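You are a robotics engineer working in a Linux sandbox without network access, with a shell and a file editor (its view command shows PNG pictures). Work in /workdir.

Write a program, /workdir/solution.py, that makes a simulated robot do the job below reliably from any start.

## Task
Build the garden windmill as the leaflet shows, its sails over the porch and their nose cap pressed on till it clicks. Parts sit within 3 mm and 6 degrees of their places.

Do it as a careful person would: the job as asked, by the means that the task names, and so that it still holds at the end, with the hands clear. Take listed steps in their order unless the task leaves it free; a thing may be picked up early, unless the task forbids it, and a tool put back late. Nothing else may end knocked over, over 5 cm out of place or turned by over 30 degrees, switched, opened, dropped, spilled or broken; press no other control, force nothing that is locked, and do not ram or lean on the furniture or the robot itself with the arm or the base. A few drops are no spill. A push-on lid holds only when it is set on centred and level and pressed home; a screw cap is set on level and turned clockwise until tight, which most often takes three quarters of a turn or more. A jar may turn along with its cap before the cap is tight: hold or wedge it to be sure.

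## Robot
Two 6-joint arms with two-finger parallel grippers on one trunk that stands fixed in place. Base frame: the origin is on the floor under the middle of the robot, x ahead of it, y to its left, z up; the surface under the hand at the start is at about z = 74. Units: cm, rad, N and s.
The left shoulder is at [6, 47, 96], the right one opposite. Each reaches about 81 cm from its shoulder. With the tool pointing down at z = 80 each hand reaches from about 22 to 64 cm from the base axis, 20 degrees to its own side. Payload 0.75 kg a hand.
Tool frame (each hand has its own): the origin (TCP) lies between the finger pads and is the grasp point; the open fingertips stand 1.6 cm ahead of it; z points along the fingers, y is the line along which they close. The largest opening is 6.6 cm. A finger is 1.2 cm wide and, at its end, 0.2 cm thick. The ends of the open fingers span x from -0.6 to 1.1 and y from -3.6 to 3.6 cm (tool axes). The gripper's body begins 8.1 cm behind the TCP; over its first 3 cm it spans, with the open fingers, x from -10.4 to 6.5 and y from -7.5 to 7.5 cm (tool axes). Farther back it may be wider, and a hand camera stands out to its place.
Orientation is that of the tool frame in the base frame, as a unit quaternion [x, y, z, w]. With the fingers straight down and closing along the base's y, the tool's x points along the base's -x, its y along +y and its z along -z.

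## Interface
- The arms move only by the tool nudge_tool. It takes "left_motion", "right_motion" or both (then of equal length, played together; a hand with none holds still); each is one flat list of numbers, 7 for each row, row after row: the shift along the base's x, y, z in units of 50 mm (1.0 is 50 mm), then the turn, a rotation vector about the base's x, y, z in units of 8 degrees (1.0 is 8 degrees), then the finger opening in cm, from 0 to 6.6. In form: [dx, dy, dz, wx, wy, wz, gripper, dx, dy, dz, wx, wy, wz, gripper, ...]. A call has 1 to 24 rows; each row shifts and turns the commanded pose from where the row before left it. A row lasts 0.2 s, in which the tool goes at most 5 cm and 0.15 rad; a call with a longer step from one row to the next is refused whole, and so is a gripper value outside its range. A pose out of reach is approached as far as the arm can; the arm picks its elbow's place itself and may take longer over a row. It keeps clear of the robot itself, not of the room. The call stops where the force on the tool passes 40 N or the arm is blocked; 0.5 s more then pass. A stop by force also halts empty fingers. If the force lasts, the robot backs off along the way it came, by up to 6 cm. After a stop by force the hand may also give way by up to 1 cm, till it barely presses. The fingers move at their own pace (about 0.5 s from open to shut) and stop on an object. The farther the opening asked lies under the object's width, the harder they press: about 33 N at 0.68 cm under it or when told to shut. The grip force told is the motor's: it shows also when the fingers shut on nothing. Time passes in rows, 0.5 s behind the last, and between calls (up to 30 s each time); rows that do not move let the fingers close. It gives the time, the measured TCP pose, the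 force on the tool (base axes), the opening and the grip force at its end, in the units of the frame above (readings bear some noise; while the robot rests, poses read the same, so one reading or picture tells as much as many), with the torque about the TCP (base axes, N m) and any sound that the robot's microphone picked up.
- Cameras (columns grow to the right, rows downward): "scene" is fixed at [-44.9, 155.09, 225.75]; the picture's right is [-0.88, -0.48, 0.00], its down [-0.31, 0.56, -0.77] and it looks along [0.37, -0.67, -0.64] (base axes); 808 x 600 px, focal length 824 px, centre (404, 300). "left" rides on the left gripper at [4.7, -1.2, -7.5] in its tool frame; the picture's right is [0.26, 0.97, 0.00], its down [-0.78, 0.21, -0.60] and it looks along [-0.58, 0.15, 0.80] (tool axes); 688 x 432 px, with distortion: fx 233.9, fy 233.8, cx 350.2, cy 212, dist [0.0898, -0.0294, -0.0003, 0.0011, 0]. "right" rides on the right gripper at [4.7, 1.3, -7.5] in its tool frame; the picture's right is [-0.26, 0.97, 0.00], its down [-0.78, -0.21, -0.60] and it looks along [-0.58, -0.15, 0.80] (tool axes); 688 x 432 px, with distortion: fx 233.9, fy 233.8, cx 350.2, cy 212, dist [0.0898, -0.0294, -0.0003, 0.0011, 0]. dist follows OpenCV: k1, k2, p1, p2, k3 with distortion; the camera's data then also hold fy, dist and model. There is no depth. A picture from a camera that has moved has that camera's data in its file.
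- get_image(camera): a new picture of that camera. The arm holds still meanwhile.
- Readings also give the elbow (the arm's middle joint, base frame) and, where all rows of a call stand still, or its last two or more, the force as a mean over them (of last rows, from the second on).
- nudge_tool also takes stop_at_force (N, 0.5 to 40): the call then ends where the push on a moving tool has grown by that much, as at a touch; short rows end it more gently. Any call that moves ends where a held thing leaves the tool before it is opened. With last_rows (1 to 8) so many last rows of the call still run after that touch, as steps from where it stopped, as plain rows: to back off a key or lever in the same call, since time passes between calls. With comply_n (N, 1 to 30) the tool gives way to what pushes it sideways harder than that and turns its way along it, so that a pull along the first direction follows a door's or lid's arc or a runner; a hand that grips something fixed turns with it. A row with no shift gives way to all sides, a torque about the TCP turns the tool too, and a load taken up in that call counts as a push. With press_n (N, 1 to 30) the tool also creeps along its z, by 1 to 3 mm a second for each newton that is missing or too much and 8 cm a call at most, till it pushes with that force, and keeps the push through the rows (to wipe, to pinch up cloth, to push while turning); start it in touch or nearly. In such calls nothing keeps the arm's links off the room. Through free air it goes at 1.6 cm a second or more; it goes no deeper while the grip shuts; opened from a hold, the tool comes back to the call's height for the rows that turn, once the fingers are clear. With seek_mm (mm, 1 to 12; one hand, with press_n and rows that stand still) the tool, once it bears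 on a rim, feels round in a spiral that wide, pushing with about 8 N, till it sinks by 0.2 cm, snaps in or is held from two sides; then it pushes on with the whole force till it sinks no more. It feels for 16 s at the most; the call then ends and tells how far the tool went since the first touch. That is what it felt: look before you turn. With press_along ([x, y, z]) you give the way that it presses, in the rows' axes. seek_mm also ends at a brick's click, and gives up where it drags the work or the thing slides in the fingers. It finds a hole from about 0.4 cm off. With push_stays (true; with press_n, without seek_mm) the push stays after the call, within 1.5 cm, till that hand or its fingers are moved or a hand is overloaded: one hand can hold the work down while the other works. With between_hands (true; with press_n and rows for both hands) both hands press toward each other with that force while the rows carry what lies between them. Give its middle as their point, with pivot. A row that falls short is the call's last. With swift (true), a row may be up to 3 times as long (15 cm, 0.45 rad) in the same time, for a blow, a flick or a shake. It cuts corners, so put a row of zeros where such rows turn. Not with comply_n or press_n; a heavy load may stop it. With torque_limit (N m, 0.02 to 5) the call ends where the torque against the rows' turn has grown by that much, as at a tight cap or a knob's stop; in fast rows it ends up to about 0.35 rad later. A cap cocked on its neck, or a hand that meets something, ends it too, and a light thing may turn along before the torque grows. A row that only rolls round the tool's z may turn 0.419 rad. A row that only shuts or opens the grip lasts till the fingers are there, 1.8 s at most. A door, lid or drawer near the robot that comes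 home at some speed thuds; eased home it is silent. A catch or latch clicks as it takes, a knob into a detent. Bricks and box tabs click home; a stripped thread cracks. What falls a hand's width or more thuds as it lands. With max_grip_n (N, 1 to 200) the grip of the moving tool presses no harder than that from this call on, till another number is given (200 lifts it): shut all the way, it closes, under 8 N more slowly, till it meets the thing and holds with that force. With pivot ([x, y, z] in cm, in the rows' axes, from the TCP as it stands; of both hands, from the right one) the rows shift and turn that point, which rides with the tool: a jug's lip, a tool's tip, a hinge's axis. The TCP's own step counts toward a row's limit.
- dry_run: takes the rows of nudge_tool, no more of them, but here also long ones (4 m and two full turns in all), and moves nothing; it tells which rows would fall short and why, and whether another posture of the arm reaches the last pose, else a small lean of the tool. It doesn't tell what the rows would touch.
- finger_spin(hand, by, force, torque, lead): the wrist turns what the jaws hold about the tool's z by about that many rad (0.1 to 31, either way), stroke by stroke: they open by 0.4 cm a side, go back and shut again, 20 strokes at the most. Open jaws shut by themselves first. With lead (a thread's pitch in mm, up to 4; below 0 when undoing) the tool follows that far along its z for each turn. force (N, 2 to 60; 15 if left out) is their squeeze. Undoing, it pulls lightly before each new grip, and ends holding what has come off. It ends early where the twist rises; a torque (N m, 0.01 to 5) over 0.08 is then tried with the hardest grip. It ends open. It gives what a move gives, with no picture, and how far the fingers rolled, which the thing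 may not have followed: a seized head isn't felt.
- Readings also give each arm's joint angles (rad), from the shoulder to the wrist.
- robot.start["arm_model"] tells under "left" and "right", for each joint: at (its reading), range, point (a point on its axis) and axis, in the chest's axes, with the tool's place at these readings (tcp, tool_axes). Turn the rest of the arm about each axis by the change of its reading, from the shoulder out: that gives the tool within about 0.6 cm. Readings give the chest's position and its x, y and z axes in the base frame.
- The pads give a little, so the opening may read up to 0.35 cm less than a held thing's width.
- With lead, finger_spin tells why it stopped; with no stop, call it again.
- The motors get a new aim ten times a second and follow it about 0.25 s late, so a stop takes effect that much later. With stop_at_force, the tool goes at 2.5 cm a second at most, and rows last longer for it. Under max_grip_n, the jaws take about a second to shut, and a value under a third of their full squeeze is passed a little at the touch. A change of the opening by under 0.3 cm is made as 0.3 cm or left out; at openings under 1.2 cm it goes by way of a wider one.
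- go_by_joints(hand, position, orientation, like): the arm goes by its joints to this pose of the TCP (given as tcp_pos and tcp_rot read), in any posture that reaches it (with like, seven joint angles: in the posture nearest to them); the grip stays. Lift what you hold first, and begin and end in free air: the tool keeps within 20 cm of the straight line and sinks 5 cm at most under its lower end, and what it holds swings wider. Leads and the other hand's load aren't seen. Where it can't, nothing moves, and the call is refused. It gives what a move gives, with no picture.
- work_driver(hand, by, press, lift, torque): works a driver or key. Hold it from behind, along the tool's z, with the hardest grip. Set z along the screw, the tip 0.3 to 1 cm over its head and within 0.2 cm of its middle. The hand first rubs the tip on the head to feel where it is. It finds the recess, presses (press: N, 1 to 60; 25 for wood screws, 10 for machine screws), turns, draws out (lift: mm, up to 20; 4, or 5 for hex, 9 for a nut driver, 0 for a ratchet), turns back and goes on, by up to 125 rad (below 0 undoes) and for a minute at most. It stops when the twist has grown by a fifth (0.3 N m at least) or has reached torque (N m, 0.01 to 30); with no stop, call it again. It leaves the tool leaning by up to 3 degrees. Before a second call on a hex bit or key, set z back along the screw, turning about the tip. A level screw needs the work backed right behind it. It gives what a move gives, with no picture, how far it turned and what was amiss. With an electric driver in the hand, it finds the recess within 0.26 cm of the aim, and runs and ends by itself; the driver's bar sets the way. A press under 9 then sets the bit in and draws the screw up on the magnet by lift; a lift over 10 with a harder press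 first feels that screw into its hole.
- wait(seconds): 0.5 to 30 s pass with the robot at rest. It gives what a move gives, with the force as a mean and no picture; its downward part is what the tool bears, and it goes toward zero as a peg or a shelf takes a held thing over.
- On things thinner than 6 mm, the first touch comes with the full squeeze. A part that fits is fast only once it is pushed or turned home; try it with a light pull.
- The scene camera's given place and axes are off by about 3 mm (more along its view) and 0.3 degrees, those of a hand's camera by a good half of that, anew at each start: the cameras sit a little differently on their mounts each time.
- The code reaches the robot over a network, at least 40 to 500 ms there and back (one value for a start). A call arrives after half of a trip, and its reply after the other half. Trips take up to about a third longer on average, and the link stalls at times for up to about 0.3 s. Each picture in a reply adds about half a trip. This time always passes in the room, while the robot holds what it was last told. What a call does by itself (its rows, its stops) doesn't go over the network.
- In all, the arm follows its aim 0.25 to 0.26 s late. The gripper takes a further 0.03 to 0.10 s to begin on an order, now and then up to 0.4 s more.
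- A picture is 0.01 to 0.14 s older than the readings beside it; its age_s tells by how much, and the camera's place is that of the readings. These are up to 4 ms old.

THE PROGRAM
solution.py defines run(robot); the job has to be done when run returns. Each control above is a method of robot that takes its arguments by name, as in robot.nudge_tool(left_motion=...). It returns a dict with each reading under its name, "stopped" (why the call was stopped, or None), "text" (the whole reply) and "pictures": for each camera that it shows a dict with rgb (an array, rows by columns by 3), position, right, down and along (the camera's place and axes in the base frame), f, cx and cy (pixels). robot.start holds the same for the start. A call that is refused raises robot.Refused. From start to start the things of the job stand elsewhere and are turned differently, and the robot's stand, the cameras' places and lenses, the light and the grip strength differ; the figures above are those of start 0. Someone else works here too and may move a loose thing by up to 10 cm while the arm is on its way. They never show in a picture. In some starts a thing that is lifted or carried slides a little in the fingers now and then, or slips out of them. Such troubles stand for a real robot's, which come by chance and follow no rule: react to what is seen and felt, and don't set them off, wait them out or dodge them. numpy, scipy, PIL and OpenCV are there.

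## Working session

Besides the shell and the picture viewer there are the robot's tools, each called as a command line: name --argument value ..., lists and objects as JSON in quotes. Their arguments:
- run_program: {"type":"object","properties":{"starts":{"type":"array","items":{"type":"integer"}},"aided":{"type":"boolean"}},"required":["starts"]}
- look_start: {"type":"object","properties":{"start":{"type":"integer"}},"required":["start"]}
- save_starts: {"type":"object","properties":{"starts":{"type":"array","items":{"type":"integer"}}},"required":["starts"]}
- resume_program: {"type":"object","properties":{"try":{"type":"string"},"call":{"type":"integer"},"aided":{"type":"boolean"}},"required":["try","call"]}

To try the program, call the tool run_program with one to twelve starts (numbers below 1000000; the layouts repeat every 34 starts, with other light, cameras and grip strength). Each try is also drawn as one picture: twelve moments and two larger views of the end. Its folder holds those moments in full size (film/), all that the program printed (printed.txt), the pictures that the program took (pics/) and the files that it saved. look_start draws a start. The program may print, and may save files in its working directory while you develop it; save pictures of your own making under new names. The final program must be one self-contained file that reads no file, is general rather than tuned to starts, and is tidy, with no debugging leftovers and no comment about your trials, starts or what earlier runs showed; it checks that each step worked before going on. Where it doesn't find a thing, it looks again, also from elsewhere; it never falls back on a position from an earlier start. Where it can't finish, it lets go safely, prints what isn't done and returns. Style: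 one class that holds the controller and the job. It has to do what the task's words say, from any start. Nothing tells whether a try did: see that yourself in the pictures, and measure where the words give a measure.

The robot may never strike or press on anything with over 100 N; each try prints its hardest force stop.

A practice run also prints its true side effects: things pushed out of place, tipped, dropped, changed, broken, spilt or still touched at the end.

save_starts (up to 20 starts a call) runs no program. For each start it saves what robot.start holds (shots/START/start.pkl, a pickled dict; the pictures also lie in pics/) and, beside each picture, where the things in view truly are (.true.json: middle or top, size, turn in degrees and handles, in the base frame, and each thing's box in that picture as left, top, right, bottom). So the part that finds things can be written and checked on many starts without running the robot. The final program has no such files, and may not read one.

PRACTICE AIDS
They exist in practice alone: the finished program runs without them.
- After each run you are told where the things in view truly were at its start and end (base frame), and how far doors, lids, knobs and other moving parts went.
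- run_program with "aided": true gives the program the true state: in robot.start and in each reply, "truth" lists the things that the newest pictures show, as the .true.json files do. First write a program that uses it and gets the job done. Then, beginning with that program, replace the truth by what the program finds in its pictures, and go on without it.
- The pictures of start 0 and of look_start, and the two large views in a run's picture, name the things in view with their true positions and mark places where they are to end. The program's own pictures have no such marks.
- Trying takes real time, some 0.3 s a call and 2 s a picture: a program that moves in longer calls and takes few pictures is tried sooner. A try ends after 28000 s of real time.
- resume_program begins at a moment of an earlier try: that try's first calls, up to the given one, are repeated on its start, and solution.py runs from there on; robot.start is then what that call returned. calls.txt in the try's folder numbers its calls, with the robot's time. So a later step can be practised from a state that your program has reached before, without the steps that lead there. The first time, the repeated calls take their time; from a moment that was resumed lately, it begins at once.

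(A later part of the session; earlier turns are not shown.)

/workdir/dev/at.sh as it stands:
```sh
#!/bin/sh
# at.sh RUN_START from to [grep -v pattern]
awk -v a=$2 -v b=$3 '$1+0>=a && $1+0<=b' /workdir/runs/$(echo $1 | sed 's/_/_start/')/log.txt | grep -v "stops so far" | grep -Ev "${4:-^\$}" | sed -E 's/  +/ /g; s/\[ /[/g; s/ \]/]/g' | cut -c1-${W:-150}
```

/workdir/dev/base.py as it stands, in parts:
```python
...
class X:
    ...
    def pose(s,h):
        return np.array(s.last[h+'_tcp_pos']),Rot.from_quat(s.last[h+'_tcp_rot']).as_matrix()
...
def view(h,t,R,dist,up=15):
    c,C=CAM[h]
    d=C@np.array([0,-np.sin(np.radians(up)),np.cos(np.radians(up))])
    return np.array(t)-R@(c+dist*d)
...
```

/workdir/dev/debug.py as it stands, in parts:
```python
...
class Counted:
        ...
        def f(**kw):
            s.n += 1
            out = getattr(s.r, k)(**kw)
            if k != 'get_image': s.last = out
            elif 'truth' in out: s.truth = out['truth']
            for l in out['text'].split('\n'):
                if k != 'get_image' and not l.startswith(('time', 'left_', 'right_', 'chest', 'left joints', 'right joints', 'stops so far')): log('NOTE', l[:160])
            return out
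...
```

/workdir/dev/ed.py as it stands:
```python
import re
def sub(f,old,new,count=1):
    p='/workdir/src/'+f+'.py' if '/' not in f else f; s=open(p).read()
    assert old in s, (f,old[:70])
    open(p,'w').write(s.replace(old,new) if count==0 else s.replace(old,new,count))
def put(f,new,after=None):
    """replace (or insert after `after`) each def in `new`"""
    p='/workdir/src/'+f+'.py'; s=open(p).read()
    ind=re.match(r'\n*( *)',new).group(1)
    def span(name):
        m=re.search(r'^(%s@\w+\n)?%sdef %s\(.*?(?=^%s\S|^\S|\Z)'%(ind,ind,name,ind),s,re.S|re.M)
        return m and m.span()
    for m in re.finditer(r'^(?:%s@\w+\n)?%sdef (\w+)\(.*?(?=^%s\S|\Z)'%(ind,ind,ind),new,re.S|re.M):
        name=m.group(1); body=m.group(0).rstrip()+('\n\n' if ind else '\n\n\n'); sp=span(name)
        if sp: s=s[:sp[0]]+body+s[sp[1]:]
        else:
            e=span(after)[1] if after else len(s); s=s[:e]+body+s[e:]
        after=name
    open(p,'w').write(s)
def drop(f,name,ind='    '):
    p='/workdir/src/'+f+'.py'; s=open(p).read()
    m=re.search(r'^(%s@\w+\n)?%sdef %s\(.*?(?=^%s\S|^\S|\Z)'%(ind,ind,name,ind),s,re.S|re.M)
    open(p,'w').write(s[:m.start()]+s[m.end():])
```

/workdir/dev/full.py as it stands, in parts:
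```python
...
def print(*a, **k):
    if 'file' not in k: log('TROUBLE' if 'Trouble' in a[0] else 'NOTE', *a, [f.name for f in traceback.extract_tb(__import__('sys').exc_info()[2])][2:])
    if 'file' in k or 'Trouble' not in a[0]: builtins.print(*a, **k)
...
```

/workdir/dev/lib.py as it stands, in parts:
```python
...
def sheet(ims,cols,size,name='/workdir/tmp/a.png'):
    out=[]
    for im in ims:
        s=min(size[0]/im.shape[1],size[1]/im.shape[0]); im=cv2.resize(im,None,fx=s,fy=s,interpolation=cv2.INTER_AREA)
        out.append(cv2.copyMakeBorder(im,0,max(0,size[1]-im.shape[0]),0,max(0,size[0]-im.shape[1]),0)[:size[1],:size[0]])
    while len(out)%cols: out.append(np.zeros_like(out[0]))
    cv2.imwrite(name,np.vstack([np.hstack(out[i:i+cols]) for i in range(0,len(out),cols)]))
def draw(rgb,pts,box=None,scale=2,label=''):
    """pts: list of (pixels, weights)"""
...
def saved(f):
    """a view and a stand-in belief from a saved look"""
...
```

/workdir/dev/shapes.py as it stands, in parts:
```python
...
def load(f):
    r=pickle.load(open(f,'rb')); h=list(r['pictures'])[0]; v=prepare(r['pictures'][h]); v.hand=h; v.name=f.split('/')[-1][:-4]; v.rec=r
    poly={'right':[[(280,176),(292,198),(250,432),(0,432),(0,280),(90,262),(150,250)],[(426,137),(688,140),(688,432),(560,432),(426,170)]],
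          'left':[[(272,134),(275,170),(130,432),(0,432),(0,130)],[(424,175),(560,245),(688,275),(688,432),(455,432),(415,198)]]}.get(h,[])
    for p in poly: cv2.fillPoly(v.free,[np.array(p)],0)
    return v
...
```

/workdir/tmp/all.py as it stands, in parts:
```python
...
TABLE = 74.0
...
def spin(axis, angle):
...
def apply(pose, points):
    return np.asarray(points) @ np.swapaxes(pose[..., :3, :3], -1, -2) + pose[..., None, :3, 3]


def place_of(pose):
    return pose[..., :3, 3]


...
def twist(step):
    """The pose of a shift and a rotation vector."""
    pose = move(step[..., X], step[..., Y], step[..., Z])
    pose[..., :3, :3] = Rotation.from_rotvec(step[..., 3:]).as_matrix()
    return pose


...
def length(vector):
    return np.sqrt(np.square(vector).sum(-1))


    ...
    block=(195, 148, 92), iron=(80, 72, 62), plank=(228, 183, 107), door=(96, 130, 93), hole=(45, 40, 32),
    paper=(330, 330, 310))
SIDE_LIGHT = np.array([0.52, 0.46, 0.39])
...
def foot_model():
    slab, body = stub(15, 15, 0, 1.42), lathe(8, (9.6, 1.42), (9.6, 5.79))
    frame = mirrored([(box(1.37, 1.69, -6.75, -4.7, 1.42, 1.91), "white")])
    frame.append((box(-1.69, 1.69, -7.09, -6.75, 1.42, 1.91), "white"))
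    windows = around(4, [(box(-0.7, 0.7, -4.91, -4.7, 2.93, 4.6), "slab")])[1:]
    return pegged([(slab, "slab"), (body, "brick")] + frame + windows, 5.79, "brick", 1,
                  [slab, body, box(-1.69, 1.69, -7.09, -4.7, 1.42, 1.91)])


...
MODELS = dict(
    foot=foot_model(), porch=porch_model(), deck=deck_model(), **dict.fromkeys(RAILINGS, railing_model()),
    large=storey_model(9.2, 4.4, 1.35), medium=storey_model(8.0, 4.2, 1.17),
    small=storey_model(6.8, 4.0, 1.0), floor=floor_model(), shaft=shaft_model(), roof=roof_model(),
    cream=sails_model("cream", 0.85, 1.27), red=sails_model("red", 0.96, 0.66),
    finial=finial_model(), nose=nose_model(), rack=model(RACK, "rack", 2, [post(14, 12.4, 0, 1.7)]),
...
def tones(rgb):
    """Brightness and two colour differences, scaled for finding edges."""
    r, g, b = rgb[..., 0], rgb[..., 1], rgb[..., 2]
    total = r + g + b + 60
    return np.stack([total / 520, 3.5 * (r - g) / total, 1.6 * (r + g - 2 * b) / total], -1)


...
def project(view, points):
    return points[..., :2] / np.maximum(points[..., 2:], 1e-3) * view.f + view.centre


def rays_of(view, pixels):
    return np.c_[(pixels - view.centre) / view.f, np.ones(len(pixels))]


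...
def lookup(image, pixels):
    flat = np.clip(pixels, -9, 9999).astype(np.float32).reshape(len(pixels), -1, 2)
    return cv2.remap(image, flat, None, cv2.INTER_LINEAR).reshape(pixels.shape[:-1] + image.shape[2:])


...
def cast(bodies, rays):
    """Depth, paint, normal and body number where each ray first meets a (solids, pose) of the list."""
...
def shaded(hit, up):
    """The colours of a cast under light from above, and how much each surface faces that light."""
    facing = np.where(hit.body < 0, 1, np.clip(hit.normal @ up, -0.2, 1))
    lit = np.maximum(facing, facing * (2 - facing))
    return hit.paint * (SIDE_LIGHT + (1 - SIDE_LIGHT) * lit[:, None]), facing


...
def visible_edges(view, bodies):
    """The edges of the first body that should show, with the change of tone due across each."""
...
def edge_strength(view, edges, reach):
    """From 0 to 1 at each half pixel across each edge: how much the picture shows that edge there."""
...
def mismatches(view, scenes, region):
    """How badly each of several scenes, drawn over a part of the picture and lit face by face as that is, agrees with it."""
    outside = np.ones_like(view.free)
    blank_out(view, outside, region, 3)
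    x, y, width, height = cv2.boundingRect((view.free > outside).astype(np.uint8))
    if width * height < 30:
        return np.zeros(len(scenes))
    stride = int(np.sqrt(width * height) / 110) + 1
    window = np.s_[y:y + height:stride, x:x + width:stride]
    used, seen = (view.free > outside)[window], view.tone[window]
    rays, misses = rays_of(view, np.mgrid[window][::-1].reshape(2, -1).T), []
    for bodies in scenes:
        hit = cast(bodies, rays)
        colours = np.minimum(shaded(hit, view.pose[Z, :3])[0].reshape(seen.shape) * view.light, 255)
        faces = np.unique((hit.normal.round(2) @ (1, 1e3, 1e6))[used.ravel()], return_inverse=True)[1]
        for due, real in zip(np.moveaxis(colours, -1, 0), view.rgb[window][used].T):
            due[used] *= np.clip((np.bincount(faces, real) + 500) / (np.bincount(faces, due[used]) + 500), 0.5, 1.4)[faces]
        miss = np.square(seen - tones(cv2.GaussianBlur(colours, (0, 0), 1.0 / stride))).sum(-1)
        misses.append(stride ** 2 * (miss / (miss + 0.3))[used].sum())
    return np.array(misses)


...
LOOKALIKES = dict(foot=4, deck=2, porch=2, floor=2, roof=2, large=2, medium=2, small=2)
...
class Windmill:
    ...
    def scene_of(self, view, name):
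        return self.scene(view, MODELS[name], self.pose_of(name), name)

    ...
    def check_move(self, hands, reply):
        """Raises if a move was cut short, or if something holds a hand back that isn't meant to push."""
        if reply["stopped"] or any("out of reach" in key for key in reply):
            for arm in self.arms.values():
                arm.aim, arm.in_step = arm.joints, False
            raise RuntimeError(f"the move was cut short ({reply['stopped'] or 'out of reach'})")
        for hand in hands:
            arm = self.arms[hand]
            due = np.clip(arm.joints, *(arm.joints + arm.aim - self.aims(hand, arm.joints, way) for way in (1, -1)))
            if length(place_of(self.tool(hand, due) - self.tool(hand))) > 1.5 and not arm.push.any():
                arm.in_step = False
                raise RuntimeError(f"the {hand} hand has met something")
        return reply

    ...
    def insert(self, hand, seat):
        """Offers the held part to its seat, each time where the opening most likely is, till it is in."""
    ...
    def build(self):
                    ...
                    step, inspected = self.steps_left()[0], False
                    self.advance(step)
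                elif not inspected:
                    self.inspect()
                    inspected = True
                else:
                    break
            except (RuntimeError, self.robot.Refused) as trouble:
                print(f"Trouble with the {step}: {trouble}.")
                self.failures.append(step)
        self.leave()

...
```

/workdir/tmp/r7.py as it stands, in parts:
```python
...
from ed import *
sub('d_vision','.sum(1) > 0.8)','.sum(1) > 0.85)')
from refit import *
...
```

```bash
cd /workdir && for s in 49 51 52 55 57 58; do echo "## $s"; W=130 dev/at.sh 037_$s 0 330 | grep -E " slide | slid | site \[|facing foot|TROUBLE|review foot" | sed 's/Trouble with the //; s/the move was cut short//' | cut -c1-118 | awk '{if($2=="slide"){printf "%s",substr($0,1,75)}else print}'; done
```

```text
## 49
26 facing foot [0. 181.76 485.12 413.15]
26 site [55.47 -4.05 0.22] [array([39., 2., 0.])] ['porch', 'floor'] 19.26
82 TROUBLE foot:  (stopped in row 17 (right hand): the held thing left the tool; the comman
91 review foot -2
99 facing foot [0. 253.79 77.95 12.49]
103 facing foot [0. 31.64 335.36 52.6]
105 facing foot [0. 125.44 667.71 96.53]
105 site [43.5 0.2 -0.06] [] [] 11.11
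143 TROUBLE deck:  (stopped in row 7 (left hand): the held thing left the tool; the command
171 TROUBLE deck:  (stopped in row 5 (left hand): the held thing left the tool; the command
## 51
26 facing foot [342.22 0. 162.79 523.93]
31 site [58.76 -8.47 1.01] [array([36., -1., 0.])] ['floor', 'nose'] 19.05
83 slide [58.75 -8.48 1.02] [-11.37 3.74 -0.66] [-10.78 2.66 -0.61] 3.04 [-88 slid [-9.76 3.6 -0.66]
97 TROUBLE foot:  (stopped in row 14 (right hand): the held thing left the tool; the comman
105 review foot -2
112 facing foot [48.23 265.85 0. 54.59]
112 site [41.6 -2.93 3.08] [array([36. , -4. , 3.08]), array([36., -4., 0.])] [] 14.98
121 slide [41.6 -2.93 3.08] [-5.6 -1.07 0.] [-4.96 -1.55 -0.07] 3.00 [-0.08126 slid [-5.24 -1.17 -0.02]
135 slide [36.36 -4.11 3.06] [-0.07 0.02 -0.76] [0.02 -0.02 -0.23] 4.04 [-0140 slid [-0.19 -0.24 -0.19]
148 slide [36.16 -4.34 2.87] [-0.03 0.07 -0.72] [0.14 0.06 -0.22] 3.96 [-0.153 slid [-0.25 -0.26 -0.15]
161 slide [35.91 -4.6 2.73] [0.02 0.15 -0.83] [0.32 0.03 -0.33] 3.96 [-0.13166 slid [-0.3 -0.24 -0.17]
174 slide [35.61 -4.85 2.55] [0.1 0.21 -0.79] [-0.06 0.16 -0.31] 3.84 [-0.1179 slid [-0.04 0.17 -0.36]
187 slide [35.57 -4.68 2.19] [0.11 0.17 -0.7] [0.49 -0.05 -0.21] 3.92 [-0.1192 slid [-0.13 -0.04 -0.11]
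200 slide [35.44 -4.71 2.08] [0.19 0.24 -0.84] [0.42 0.93 -0.89] 1.24 [0.41201 TROUBLE foot:  (stopped (right hand): the held thing left the tool; the commanded pose 
209 review foot -2
217 facing foot [0. 87.53 90.77 128.45]
217 site [34.84 -6.19 -1.21] [] [] 12.11
## 52
26 facing foot [0. 284.31 260.23 311.71]
29 site [50.53 -5.25 -1.31] [array([36. , -10. , -1.31]), array([36. , -10. , -2.09])] ['porch', 'finial'] 25.27
87 TROUBLE foot:  (stopped in row 15 (right hand): the held thing left the tool; the comman
95 review foot -2
104 facing foot [153.13 0. 51.3 343.89]
104 site [41.09 -8.77 -1.32] [array([41.09, -8.77, 0.]), array([36., -7., 0.])] [] 32.36
112 slide [41.09 -8.77 -1.32] [0. 0. 0.81] [-0.08 0.01 0.32] 3.93 [-0.11 -0117 slid [-0.41 -0.36 0.25]
125 slide [40.68 -9.13 -1.08] [0.2 0.18 0.69] [0.2 0.32 0.24] 3.80 [-0.13 0130 slid [-0.17 -0.19 0.16]
138 slide [40.51 -9.33 -0.92] [0.29 0.28 0.6] [0.25 0.39 0.17] 3.71 [-0.12 143 slid [-0.04 -0.06 0.14]
151 slide [40.47 -9.39 -0.77] [0.31 0.31 0.5] [0.23 0.17 0.11] 3.64 [-0.15 156 slid [0.05 -0.06 0.14]
164 slide [40.52 -9.45 -0.64] [0.57 0.68 0.79] [-0.34 2.22 0.85] 0.00 [0.32165 TROUBLE foot:  (stopped (right hand): the held thing left the tool; the commanded pose 
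173 review foot -2
180 facing foot [0. 73.68 83.95 231.55]
180 site [40.78 -10.06 -0.56] [array([36. , -7. , 0.35])] [] 20.18
188 slide [40.78 -10.06 -0.56] [-2.39 1.53 0.59] [-1.92 1.27 0.22] 3.56 [-0193 slid [-2.04 1.04 0.29]
201 slide [38.74 -9.02 -0.27] [-2.74 2.02 0.77] [-2.09 1.46 0.34] 3.72 [-0.206 slid [-1.69 1.66 0.38]
214 slide [37.05 -7.36 0.11] [-1.05 0.36 0.31] [-0.98 0.42 0.08] 3.31 [-0.1219 slid [-1.04 0.35 0.14]
219 site [36.01 -7.01 0.25] [] [] 13.57
## 55
26 facing foot [418.71 0. 371.11 167.3]
26 site [54.17 -6.26 -1.63] [array([54.17, -6.26, -0.]), array([30., -7., -0.])] ['roof'] 17.64
58 slide [54.19 -6.26 -1.63] [-0.01 -0. 0.69] [-0.05 -0.11 0.22] 3.84 [-0.163 slid [-0.27 -0.18 0.27]
71 slide [53.92 -6.44 -1.37] [0.12 0.09 0.83] [0.07 0.08 0.36] 3.87 [-0.22 76 slid [-0.21 -0.31 0.36]
84 slide [53.72 -6.74 -1.01] [0.23 0.24 0.65] [0.17 0.2 0.25] 3.65 [-0.19 -89 slid [-0.12 -0.25 0.27]
97 slide [53.6 -7. -0.73] [0.29 0.37 0.48] [0.23 0.27 0.11] 3.55 [-0.16 -0.102 slid [0.01 -0.13 0.15]
111 slide [53.61 -7.13 -0.58] [0.56 0.87 0.73] [0.18 1.19 0.25] 3.90 [-0.06116 slid [0.22 0.02 0.15]
124 slide [53.83 -7.11 -0.43] [0.34 0.85 0.56] [0.34 0.8 0.11] 3.78 [-0.08 129 slid [0.34 0.2 0.15]
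138 slide [54.17 -6.91 -0.28] [-0. 0.65 0.36] [0.23 0.22 0.04] 3.42 [-0.03 143 slid [0.04 0.18 0.11]
151 slide [54.22 -6.73 -0.16] [-0.04 0.47 0.21] [0.03 0.17 0.03] 3.17 [-0.0156 slid [-0.06 0.16 0.07]
165 TROUBLE foot:  (stopped in row 19 (right hand): the held thing left the tool; the comma
173 review foot -2
180 facing foot [3.73 193.87 96.24 0.]
182 facing foot [438.68 0. 31.37 125.92]
184 facing foot [0. 107.55 243.11 806.3]
184 site [39.59 -7.31 -0.03] [] [] 10.23
## 57
26 facing foot [0. 329.91 508.62 251.84]
29 site [41.46 -1.89 2.81] [array([30. , -1. , 2.81]), array([30. , -1. , 0.7])] ['nose'] 18.40
62 slide [41.47 -1.89 2.81] [-11.47 0.89 -0.] [-10.54 0.32 0.02] 3.00 [-0.067 slid [-11.24 1.02 -0.02]
75 slide [30.23 -0.86 2.79] [-0.08 -0.05 -0.85] [0.37 -0.12 -0.35] 3.93 [-080 slid [-0.32 -0.5 -0.19]
88 slide [29.91 -1.37 2.6] [0.03 0.12 -0.78] [0.52 0.04 -0.29] 3.93 [-0.08 93 slid [-0.24 -0.21 -0.15]
101 slide [29.67 -1.58 2.44] [0.11 0.19 -0.73] [0.67 0.12 -0.29] 3.78 [-0.1106 slid [-0.18 -0.13 -0.11]
114 slide [29.5 -1.71 2.33] [0.17 0.24 -0.69] [0.71 0.07 -0.27] 3.76 [-0.08119 slid [-0.18 -0.12 -0.1]
127 slide [29.32 -1.83 2.23] [0.23 0.28 -0.66] [-0.03 0.5 -0.2] 3.80 [-0.1 132 slid [0.08 -0.04 -0.13]
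140 slide [29.39 -1.88 2.1] [0.2 0.29 -0.61] [-0.01 0.48 -0.17] 3.74 [-0.06145 slid [0.09 -0.09 -0.12]
153 slide [29.48 -1.96 1.99] [0.26 0.48 -0.79] [0.2 0.61 -0.35] 3.78 [-0.07158 slid [0.05 -0.2 -0.19]
166 slide [29.53 -2.17 1.8] [0.23 0.58 -0.7] [0.27 0.75 -0.26] 3.78 [-0.12 171 slid [0.05 0.02 -0.14]
171 site [29.58 -2.15 1.66] [array([36., 2., 0.])] [] 14.84
179 slide [29.58 -2.15 1.66] [2.14 1.38 -0.7] [1.43 1.74 -0.3] 3.67 [-0.09 184 slid [1.16 1. -0.18]
192 slide [30.74 -1.15 1.49] [1.75 1.05 -0.64] [1.18 1.3 -0.24] 3.65 [-0.1 197 slid [0.84 0.63 -0.14]
206 slide [31.58 -0.52 1.34] [2.21 1.26 -0.82] [1.72 0.16 -0.88] 0.78 [0.34207 TROUBLE foot:  (stopped (left hand): the held thing left the tool; the commanded pose i
217 review foot -2
225 facing foot [69.72 194.48 0. 62.98]
225 site [32.06 2.12 1.18] [array([30. , 2. , 0.35])] [] 12.53
234 slide [32.06 2.12 1.18] [-1.03 -0.06 -0.54] [-0.83 0.29 -0.13] 3.65 [-0239 slid [-0.48 -0.05 -0.12]
247 slide [31.58 2.07 1.06] [-0.79 -0.03 -0.46] [-0.57 0.1 -0.06] 3.63 [-0.252 slid [-0.33 -0.13 -0.09]
260 slide [31.25 1.94 0.97] [-1.25 0.06 -0.77] [-1.32 0.06 -0.27] 3.93 [-0.265 slid [-1.35 0.07 -0.32]
273 slide [29.9 2.01 0.65] [0.1 -0.01 -0.39] [0.16 0.05 -0.03] 3.49 [-0.05 278 slid [0.07 0.13 -0.08]
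286 slide [29.97 2.14 0.57] [0.03 -0.14 -0.29] [0.06 -0.11 -0.14] 3.15 [-0.291 slid [-0.07 -0.08 -0.17]
291 site [29.9 2.06 0.4] [] [] 6.80
## 58
26 facing foot [136.67 0. 355.71 371.12]
29 site [61.74 -12.15 1.84] [array([36., -19., 0.])] ['porch', 'floor', 'roof', 'cream', 'nose'] 32.31
156 TROUBLE foot:  (stopped in row 11 (right hand): the held thing left the tool; the comma
165 review foot -2
173 facing foot [180.45 462.8 213.81 0.]
173 site [57.76 -13.83 1.56] [array([36., -19., 0.])] ['red'] 21.40
173 TROUBLE foot: no hand can take the red away. ['place_foot', 'set_aside']
173 site [57.76 -13.83 1.56] [array([36., -19., 0.])] ['red'] 21.40
173 TROUBLE foot: no hand can take the red away. ['place_foot', 'set_aside']
173 site [57.76 -13.83 1.56] [array([36., -19., 0.])] ['red'] 21.40
173 TROUBLE foot: no hand can take the red away. ['place_foot', 'set_aside']
173 site [57.76 -13.83 1.56] [array([36., -19., 0.])] ['red'] 21.40
173 TROUBLE foot: no hand can take the red away. ['place_foot', 'set_aside']
173 site [57.76 -13.83 1.56] [array([36., -19., 0.])] ['red'] 21.40
173 TROUBLE foot: no hand can take the red away. ['place_foot', 'set_aside']
173 site [57.76 -13.83 1.56] [array([36., -19., 0.])] ['red'] 21.40
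204 TROUBLE foot:  (stopped in row 9 (right hand): the held thing left the tool; the comman
212 review foot -2
219 facing foot [247.46 359.29 0. 18.74]
221 facing foot [403.09 0. 17.47 179.67]
223 facing foot [0. 79.91 278.2 818.39]
223 site [51.55 -16.5 1.22] [array([36., -19., 0.])] [] 18.88
231 slide [51.55 -16.5 1.22] [-7.78 -1.25 -0.76] [-7.56 -1.84 -0.59] 3.20 [236 slid [-6.7 -1.21 -0.61]
244 slide [44.85 -17.72 0.62] [-8.85 -1.28 -0.77] [-8.45 -1.8 -0.59] 3.20 [249 slid [-8.64 -1.8 -0.66]
249 site [36.21 -19.51 -0.04] [] [] 11.84
```

```bash
cd /workdir && ls runs/037_start54/v01[3-6]*.jpg | tr '\n' ' '; python - <<'E'
exec(open('/workdir/dev/lib.py').read())
fs=[f for f in sorted(glob.glob('/workdir/runs/037_start54/v01*.jpg')) if 131<int(f[-8:-4])<140 or 157<int(f[-8:-4])<166]
sheet([draw(cv2.imread(f)[...,::-1],[],None,1,f[-8:-4]) for f in fs],4,(500,314))
E
```

```text
runs/037_start54/v0130.jpg runs/037_start54/v0132.jpg runs/037_start54/v0134.jpg runs/037_start54/v0136.jpg runs/037_start54/v0139.jpg runs/037_start54/v0141.jpg runs/037_start54/v0143.jpg runs/037_start54/v0147.jpg runs/037_start54/v0155.jpg runs/037_start54/v0157.jpg runs/037_start54/v0160.jpg runs/037_start54/v0163.jpg runs/037_start54/v0165.jpg runs/037_start54/v0169.jpg 
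```

View /workdir/tmp/a.png

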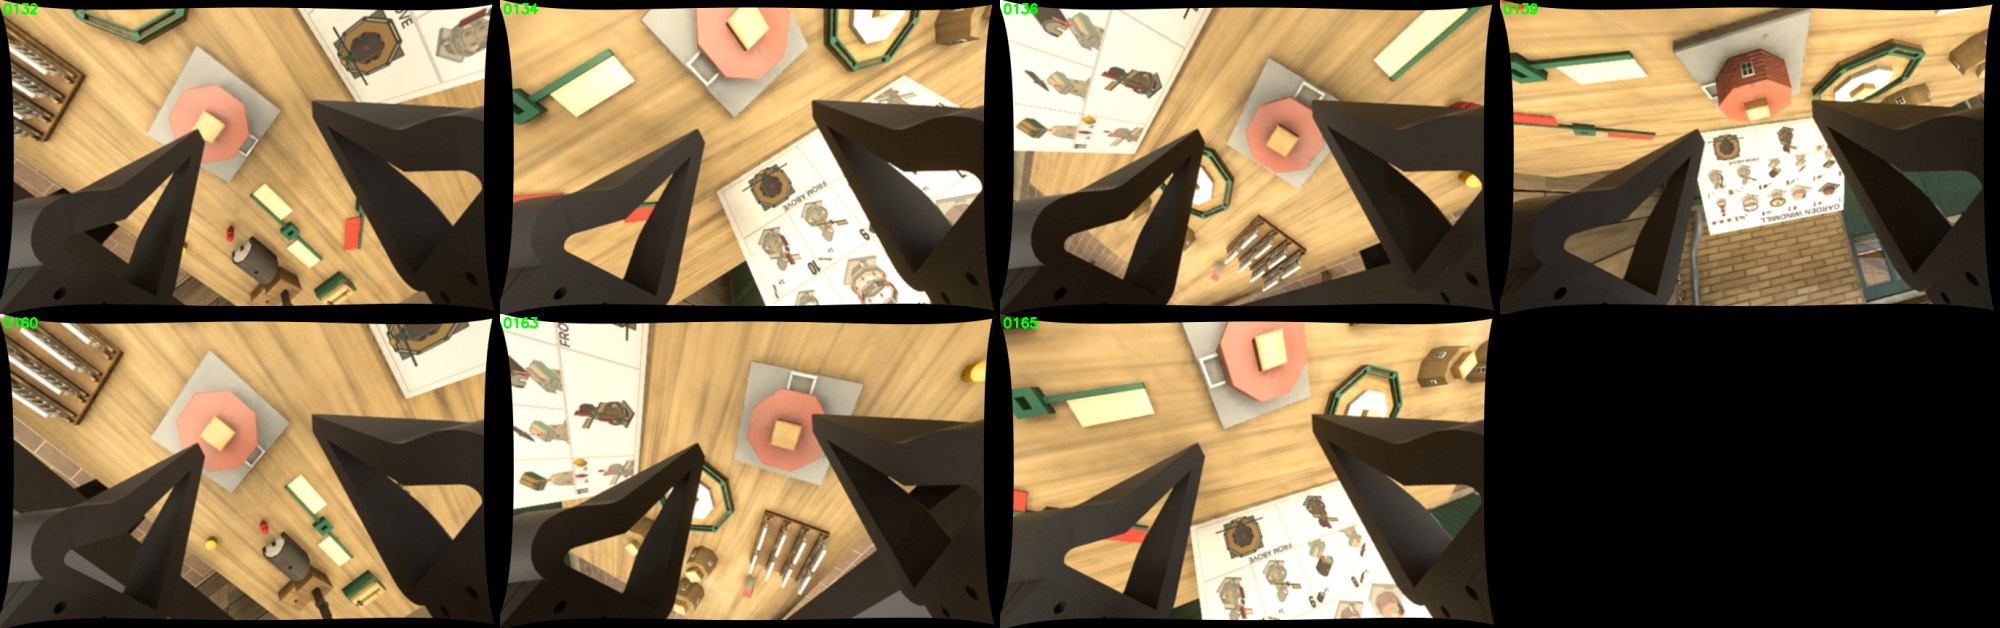

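```bash
cd /workdir && cat tmp/b1.py; cat > tmp/f1.py <<'E'
exec(open('/workdir/dev/lib.py').read())
out=[]
for d in sorted(glob.glob('/workdir/runs/03[67]_start*')):
    if d.endswith('54'): continue
    row=[]
    for f in sorted(glob.glob(d+'/v0[012]*.pkl')):
        p=pickle.load(open(f,'rb')); q={n:x for n,_,x in p['pts']}
        if q.get('foot',0)<.4 or length(place_of(p['parts']['foot']-p['parts']['porch']))<12: continue
        w,v=saved(f); P=inv(v.pose)@v.parts['foot']
        pts=np.array([(0,-6.92,1.91),(1,-6.92,1.91),(-1,-6.92,1.91),(3.5,-6.3,1.42),(-3.5,-6.3,1.42)]); c=apply(P,pts); px=project(v,c)
        if lookup(v.free,px).all() and (cast([(MODELS['foot'],P)],c/c[:,2:]).depth>c[:,2]-.1).all() and length(c[0])<22:
            col=lookup(v.rgb.astype(np.float32),px)/v.light; row.append(np.r_[col[:3].mean(0),col[3:].mean(0)])
    if row: print(d[-2:],len(row),np.median(row,0).round())
E
python tmp/f1.py
```

```text
import sys; sys.path.insert(0,'/workdir/dev')
from lib import *
from multiprocessing import Pool
def one(f):
    w,v=saved(f); out=[]
    for n,t in LOOKALIKES.items():
        if v.q.get(n,0)<.25 or abs(v.parts[n][Z,3]-TABLE)>.15 or (n=='foot' and v.parts['porch'][Z,3]>75): continue
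        ways=spin(Z,np.arange(t)*2*np.pi/(t*MODELS[n].turns))
        (thing,pose),*o=w.scene_of(v,n); m=mismatches(v,[[(thing,pose@y)]+o for y in ways],apply(pose,thing.corners))
        d=m[1:].min()-m[0]
        if n=='roof' and ('start39' in f and int(f[-8:-4])<750 or 'start41' in f): d=-d
        out.append((n,d,f[-12:-4],length(place_of(pose))))
    return out
fs=sorted(glob.glob('/workdir/runs/036_*/v*.pkl'))[::3]; print(len(fs))
R=sum(Pool(2).map(one,fs,8),[])
for n in LOOKALIKES:
    r=sorted((d,f) for k,d,f,l in R if k==n); d=np.array([x[0] for x in r])
    print(n,len(d),np.percentile(d,[1,5,25,50,75,95]).round(),[(round(a),b) for a,b in r[:5]])
36 2 [282. 281. 233. 213. 202. 165.]Traceback (most recent call last):
  File "/workdir/tmp/f1.py", line 8, in <module>
    if q.get('foot',0)<.4 or length(place_of(p['parts']['foot']-p['parts']['porch']))<12: continue
                                                                ~~~~~~~~~~^^^^^^^^^
KeyError: 'porch'
```

```bash
cd /workdir && sed -i "s/if q.get('foot',0)<.4 or/if 'porch' not in p['parts'] or q.get('foot',0)<.4 or/" tmp/f1.py && python tmp/f1.py | tr '\n' ';'; cat > tmp/b2.py <<'E'
import sys; sys.path.insert(0,'/workdir/dev')
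from lib import *
from multiprocessing import Pool
def one(f):
    w,v=saved(f); out=[]; rng=np.random.default_rng(0)
    for n,t in LOOKALIKES.items():
        if v.q.get(n,0)<.25 or abs(v.parts[n][Z,3]-TABLE)>.15 or (n=='foot' and (v.parts['porch'][Z,3]>75 or 'start54' in f and int(f[-8:-4])>160)): continue
        ways=spin(Z,np.arange(t)*2*np.pi/(t*MODELS[n].turns))
        (thing,pose),*o=w.scene_of(v,n); pose=pose@twist(rng.normal(size=6)*(.04,.04,.02,0,0,.004))
        m=mismatches(v,[[(thing,pose@y)]+o for y in ways],apply(pose,thing.corners)); e=[]
        for y in ways:
            E=visible_edges(v,[(thing,pose@y)]+o)
            e.append((edge_strength(v,E,1).max(1).sum(),len(E.pixels),np.minimum(np.square(E.step).sum(1)/.05,1).sum()) if len(E.pixels) else (0,0,0))
        out.append((n,m,np.array(e),f[-12:-4],length(place_of(pose))))
    return out
fs=sorted(glob.glob('/workdir/runs/037_*/v*.pkl')); fs=[f for i,f in enumerate(fs) if i%4==0 or int(f[-8:-4])<260]; print(len(fs))
R=sum(Pool(2).map(one,fs,8),[]); pickle.dump(R,open('/workdir/tmp/b2.pkl','wb'))
E
python tmp/b2.py; cat > tmp/b3.py <<'E'
import pickle,numpy as np
np.set_printoptions(precision=2,suppress=True,linewidth=200)
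R=pickle.load(open('/workdir/tmp/b2.pkl','rb'))
for n in ('foot','porch','roof','floor','deck','small'):
  for lab,fn in (('col',lambda m,e:m),('e.3',lambda m,e:-(e[:,0]-.3*e[:,2])),('e.2',lambda m,e:-(e[:,0]-.2*e[:,2])),('both',lambda m,e:m-5*(e[:,0]-.25*e[:,2]))):
    r=sorted((fn(m,e)[1:].min()-fn(m,e)[0],f) for k,m,e,f,l in R if k==n); d=np.array([x[0] for x in r])
    print(n,lab,len(d),np.percentile(d,[1,5,25,50,75,95]).round(),[(round(a),b) for a,b in r[:2]])
E
python tmp/b3.py
```

```text
36 2 [282. 281. 233. 213. 202. 165.];38 2 [230. 231. 216. 192. 180. 149.];44 2 [329. 344. 290. 232. 219. 173.];45 1 [264. 271. 255. 195. 185. 159.];50 3 [291. 288. 248. 203. 197. 164.];51 2 [250. 242. 215. 222. 209. 175.];52 1 [241. 241. 200. 151. 144. 118.];55 5 [212. 204. 165. 130. 125. 102.];57 1 [251. 240. 196. 156. 137. 108.];58 2 [262. 272. 239. 196. 177. 144.];1773
foot col 295 [-357. -265.  -59.    0.   20.  131.] [(-371, '51/v0198'), (-366, '52/v0136')]
foot e.3 295 [-23. -19.  -2.   1.  16.  24.] [(-41, '51/v0194'), (-37, '51/v0198')]
foot e.2 295 [-26. -18.  -3.   1.  18.  26.] [(-45, '51/v0194'), (-42, '51/v0198')]
foot both 295 [-254. -153.   -5.   29.   95.  250.] [(-569, '51/v0198'), (-417, '51/v0194')]
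porch col 146 [-15.  -3.   1.  50. 165. 527.] [(-17, '48/v0103'), (-15, '48/v0099')]
porch e.3 146 [-5. -2.  0.  4.  8. 16.] [(-7, '49/v0033'), (-6, '55/v0192')]
porch e.2 146 [-5. -2.  0.  3.  6. 19.] [(-6, '49/v0033'), (-6, '55/v0192')]
porch both 146 [-26. -11.   5.  62. 199. 562.] [(-33, '55/v0192'), (-27, '49/v0033')]
roof col 384 [ -3.  -0.   0.  34. 158. 833.] [(-14, '59/v0679'), (-13, '58/v0347')]
roof e.3 384 [-2. -1.  0.  4. 10. 18.] [(-4, '59/v0703'), (-3, '59/v0663')]
roof e.2 384 [-2. -1.  0.  3.  9. 20.] [(-5, '59/v0703'), (-4, '59/v0663')]
roof both 384 [-11.  -3.   4.  59. 207. 938.] [(-23, '59/v0679'), (-19, '59/v0671')]
floor col 227 [  -4.    0.   32.  217.  520. 1046.] [(-12, '50/v0096'), (-9, '52/v0119')]
floor e.3 227 [-1. -0.  3. 17. 39. 58.] [(-2, '55/v0637'), (-2, '59/v0164')]
floor e.2 227 [-1. -0.  3. 19. 39. 59.] [(-2, '59/v0164'), (-2, '50/v0037')]
floor both 227 [  -8.   -0.   50.  329.  719. 1319.] [(-12, '50/v0096'), (-10, '59/v0164')]
deck col 272 [ -0.  -0.   0.  55. 101. 599.] [(-2, '52/v0093'), (0, '58/v0162')]
deck e.3 272 [-2. -0.  0.  5. 11. 29.] [(-2, '57/v0134'), (-2, '51/v0059')]
deck e.2 272 [-2. -0.  0.  4. 11. 29.] [(-3, '51/v0059'), (-2, '57/v0134')]
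deck both 272 [ -8.  -1.   3.  83. 154. 749.] [(-11, '57/v0134'), (-10, '51/v0091')]
small col 134 [ -0.  -0.  12.  25.  48. 275.] [(0, '59/v0252'), (0, '54/v0638')]
small e.3 134 [-0. -0.  2.  6. 10. 55.] [(0, '59/v0412'), (0, '51/v0091')]
small e.2 134 [-0. -0.  2.  6. 10. 55.] [(0, '57/v0254'), (0, '59/v0412')]
small both 134 [ -0.  -0.  24.  55. 100. 556.] [(0, '59/v0412'), (0, '51/v0091')]
```

```bash
cd /workdir && cat > tmp/f2.py <<'E'
exec(open('/workdir/dev/lib.py').read())
R=pickle.load(open('/workdir/tmp/b2.pkl','rb'))
r=sorted((m[1:].min()-m[0],f) for k,m,e,f,l in R if k=='foot' and not(f[:2]=='51' and 105<int(f[-4:])<217))
print([(round(a),b) for a,b in r[:60:3]])
ims=[]
for a,f in [r[0],r[12],r[25]]:
    w,v=saved('037_%s_%d'%(f[:2],int(f[-4:]))); b=w.scene_of(v,'foot')
    px=np.mgrid[:432,:688][::-1].reshape(2,-1).T; hit=cast(b,rays_of(v,px)); col=np.minimum(shaded(hit,v.pose[Z,:3])[0].reshape(432,688,3)*v.light,255).astype(np.uint8)
    ims+=[draw(v.rgb,[],None,1,f),draw(col*v.free[...,None],[],None,1)]
sheet(ims,2,(688,432))
E
python tmp/f2.py
```

```text
[(-366, '52/v0136'), (-341, '59/v0059'), (-295, '52/v0186'), (-284, '59/v0046'), (-267, '51/v0081'), (-250, '59/v0085'), (-240, '56/v0148'), (-235, '57/v0190'), (-212, '57/v0177'), (-192, '55/v0056'), (-178, '59/v0137'), (-156, '55/v0118'), (-137, '52/v0106'), (-129, '55/v0091'), (-123, '57/v0112'), (-104, '55/v0105'), (-97, '52/v0193'), (-90, '52/v0119'), (-89, '55/v0052'), (-69, '59/v0068')]
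```

View /workdir/tmp/a.png

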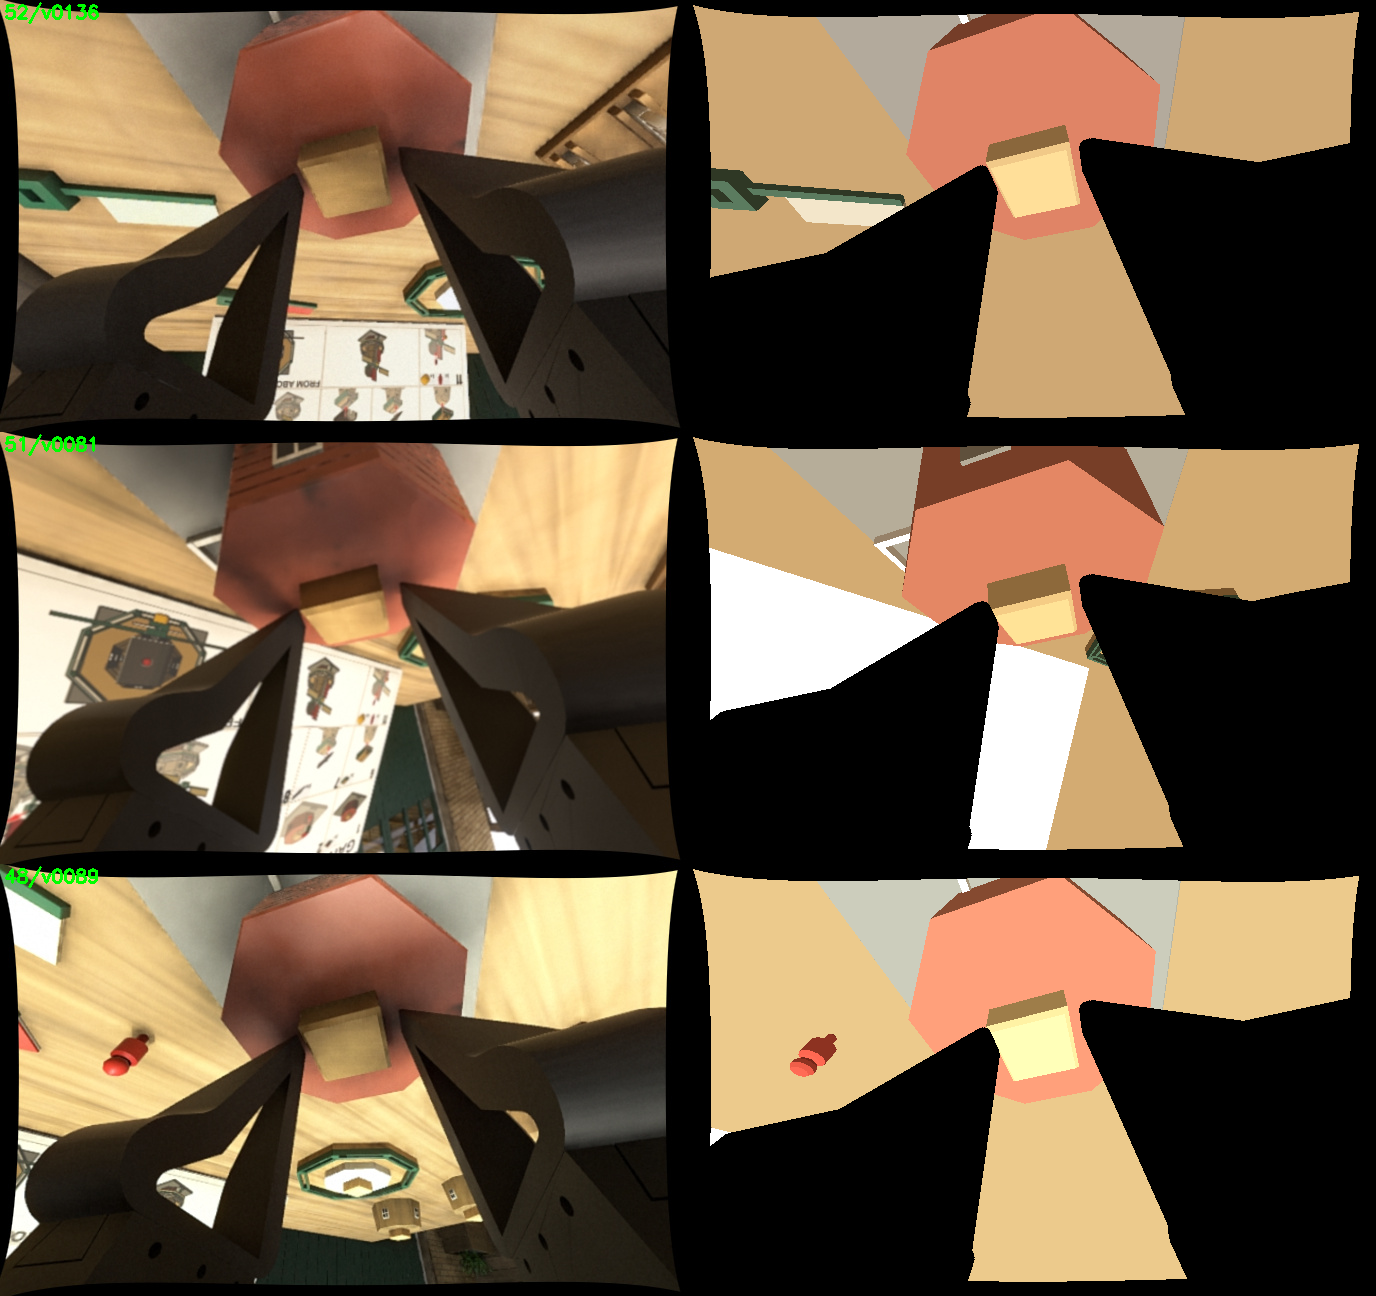

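```bash
cd /workdir && python - <<'E'
import sys; sys.path.insert(0,'dev')
from ed import *
sub('b_models','''-4.7, 1.42, 1.91), "white")])''','''-4.7, 1.42, 1.91), "frame")])''')
sub('b_models','''-6.75, 1.42, 1.91), "white"))''','''-6.75, 1.42, 1.91), "frame"))''')
sub('b_models','''    paper=(330, 330, 310))''','''    frame=(252, 248, 214), paper=(330, 330, 310))''')
sub('d_vision','''        miss = np.square(seen - tones(cv2.GaussianBlur(colours, (0, 0), 1.0 / stride))).sum(-1)
''','''        real, due = (cv2.GaussianBlur(image.mean(2) * used + 1, (0, 0), 14 / stride) for image in (view.rgb[window], colours))
        colours *= (real / due)[..., None]
        miss = np.square(seen - tones(cv2.GaussianBlur(colours, (0, 0), 1.0 / stride))).sum(-1)
''')
sub('/workdir/tmp/b2.py',"'start54' in f and int(f[-8:-4])>160","'start54' in f and int(f[-8:-4])>160 or 'start51' in f and 105<int(f[-8:-4])<217")
sub('/workdir/tmp/b3.py',"('e.2',lambda m,e:-(e[:,0]-.2*e[:,2])),('both',lambda m,e:m-5*","('both',lambda m,e:m-8*")
E
python tmp/b2.py; python tmp/b3.py
```

```text
1773
foot col 275 [-90. -47.   0.   4.  43. 125.] [(-120, '52/v0136'), (-97, '55/v0095')]
foot e.3 275 [-12.  -8.  -1.   3.  16.  24.] [(-14, '53/v0059'), (-14, '53/v0035')]
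foot both 275 [-49.  -9.   0.  84. 162. 312.] [(-65, '52/v0085'), (-64, '53/v0035')]
porch col 146 [-11.  -3.   0.  47. 166. 577.] [(-15, '48/v0103'), (-11, '54/v0292')]
porch e.3 146 [-5. -2.  0.  4.  8. 16.] [(-7, '49/v0033'), (-6, '55/v0192')]
porch both 146 [-41. -17.   6.  72. 211. 654.] [(-57, '55/v0192'), (-47, '49/v0033')]
roof col 384 [ -2.  -0.   0.  33. 151. 660.] [(-17, '59/v0679'), (-16, '59/v0671')]
roof e.3 384 [-2. -1.  0.  4.  9. 18.] [(-4, '59/v0703'), (-3, '59/v0663')]
roof both 384 [-21.  -5.   6.  70. 195. 808.] [(-32, '59/v0679'), (-29, '57/v0397')]
floor col 227 [  -3.    0.   29.  207.  493. 1030.] [(-14, '50/v0096'), (-6, '52/v0119')]
floor e.3 227 [-1. -0.  3. 17. 39. 58.] [(-2, '55/v0637'), (-2, '59/v0164')]
floor both 227 [ -13.   -0.   57.  375.  838. 1466.] [(-15, '59/v0164'), (-14, '50/v0037')]
deck col 272 [ -0.  -0.   0.  56.  99. 612.] [(-3, '52/v0093'), (0, '58/v0162')]
deck e.3 272 [-2. -0.  0.  5. 11. 29.] [(-2, '57/v0134'), (-2, '51/v0059')]
deck both 272 [-12.  -4.   5. 103. 191. 838.] [(-17, '57/v0134'), (-16, '51/v0091')]
small col 134 [ -0.   0.  12.  25.  47. 264.] [(0, '59/v0252'), (0, '59/v0412')]
small e.3 134 [-0. -0.  2.  6. 10. 55.] [(0, '59/v0412'), (0, '51/v0091')]
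small both 134 [ -0.   0.  32.  78. 130. 674.] [(0, '59/v0412'), (0, '51/v0091')]
```

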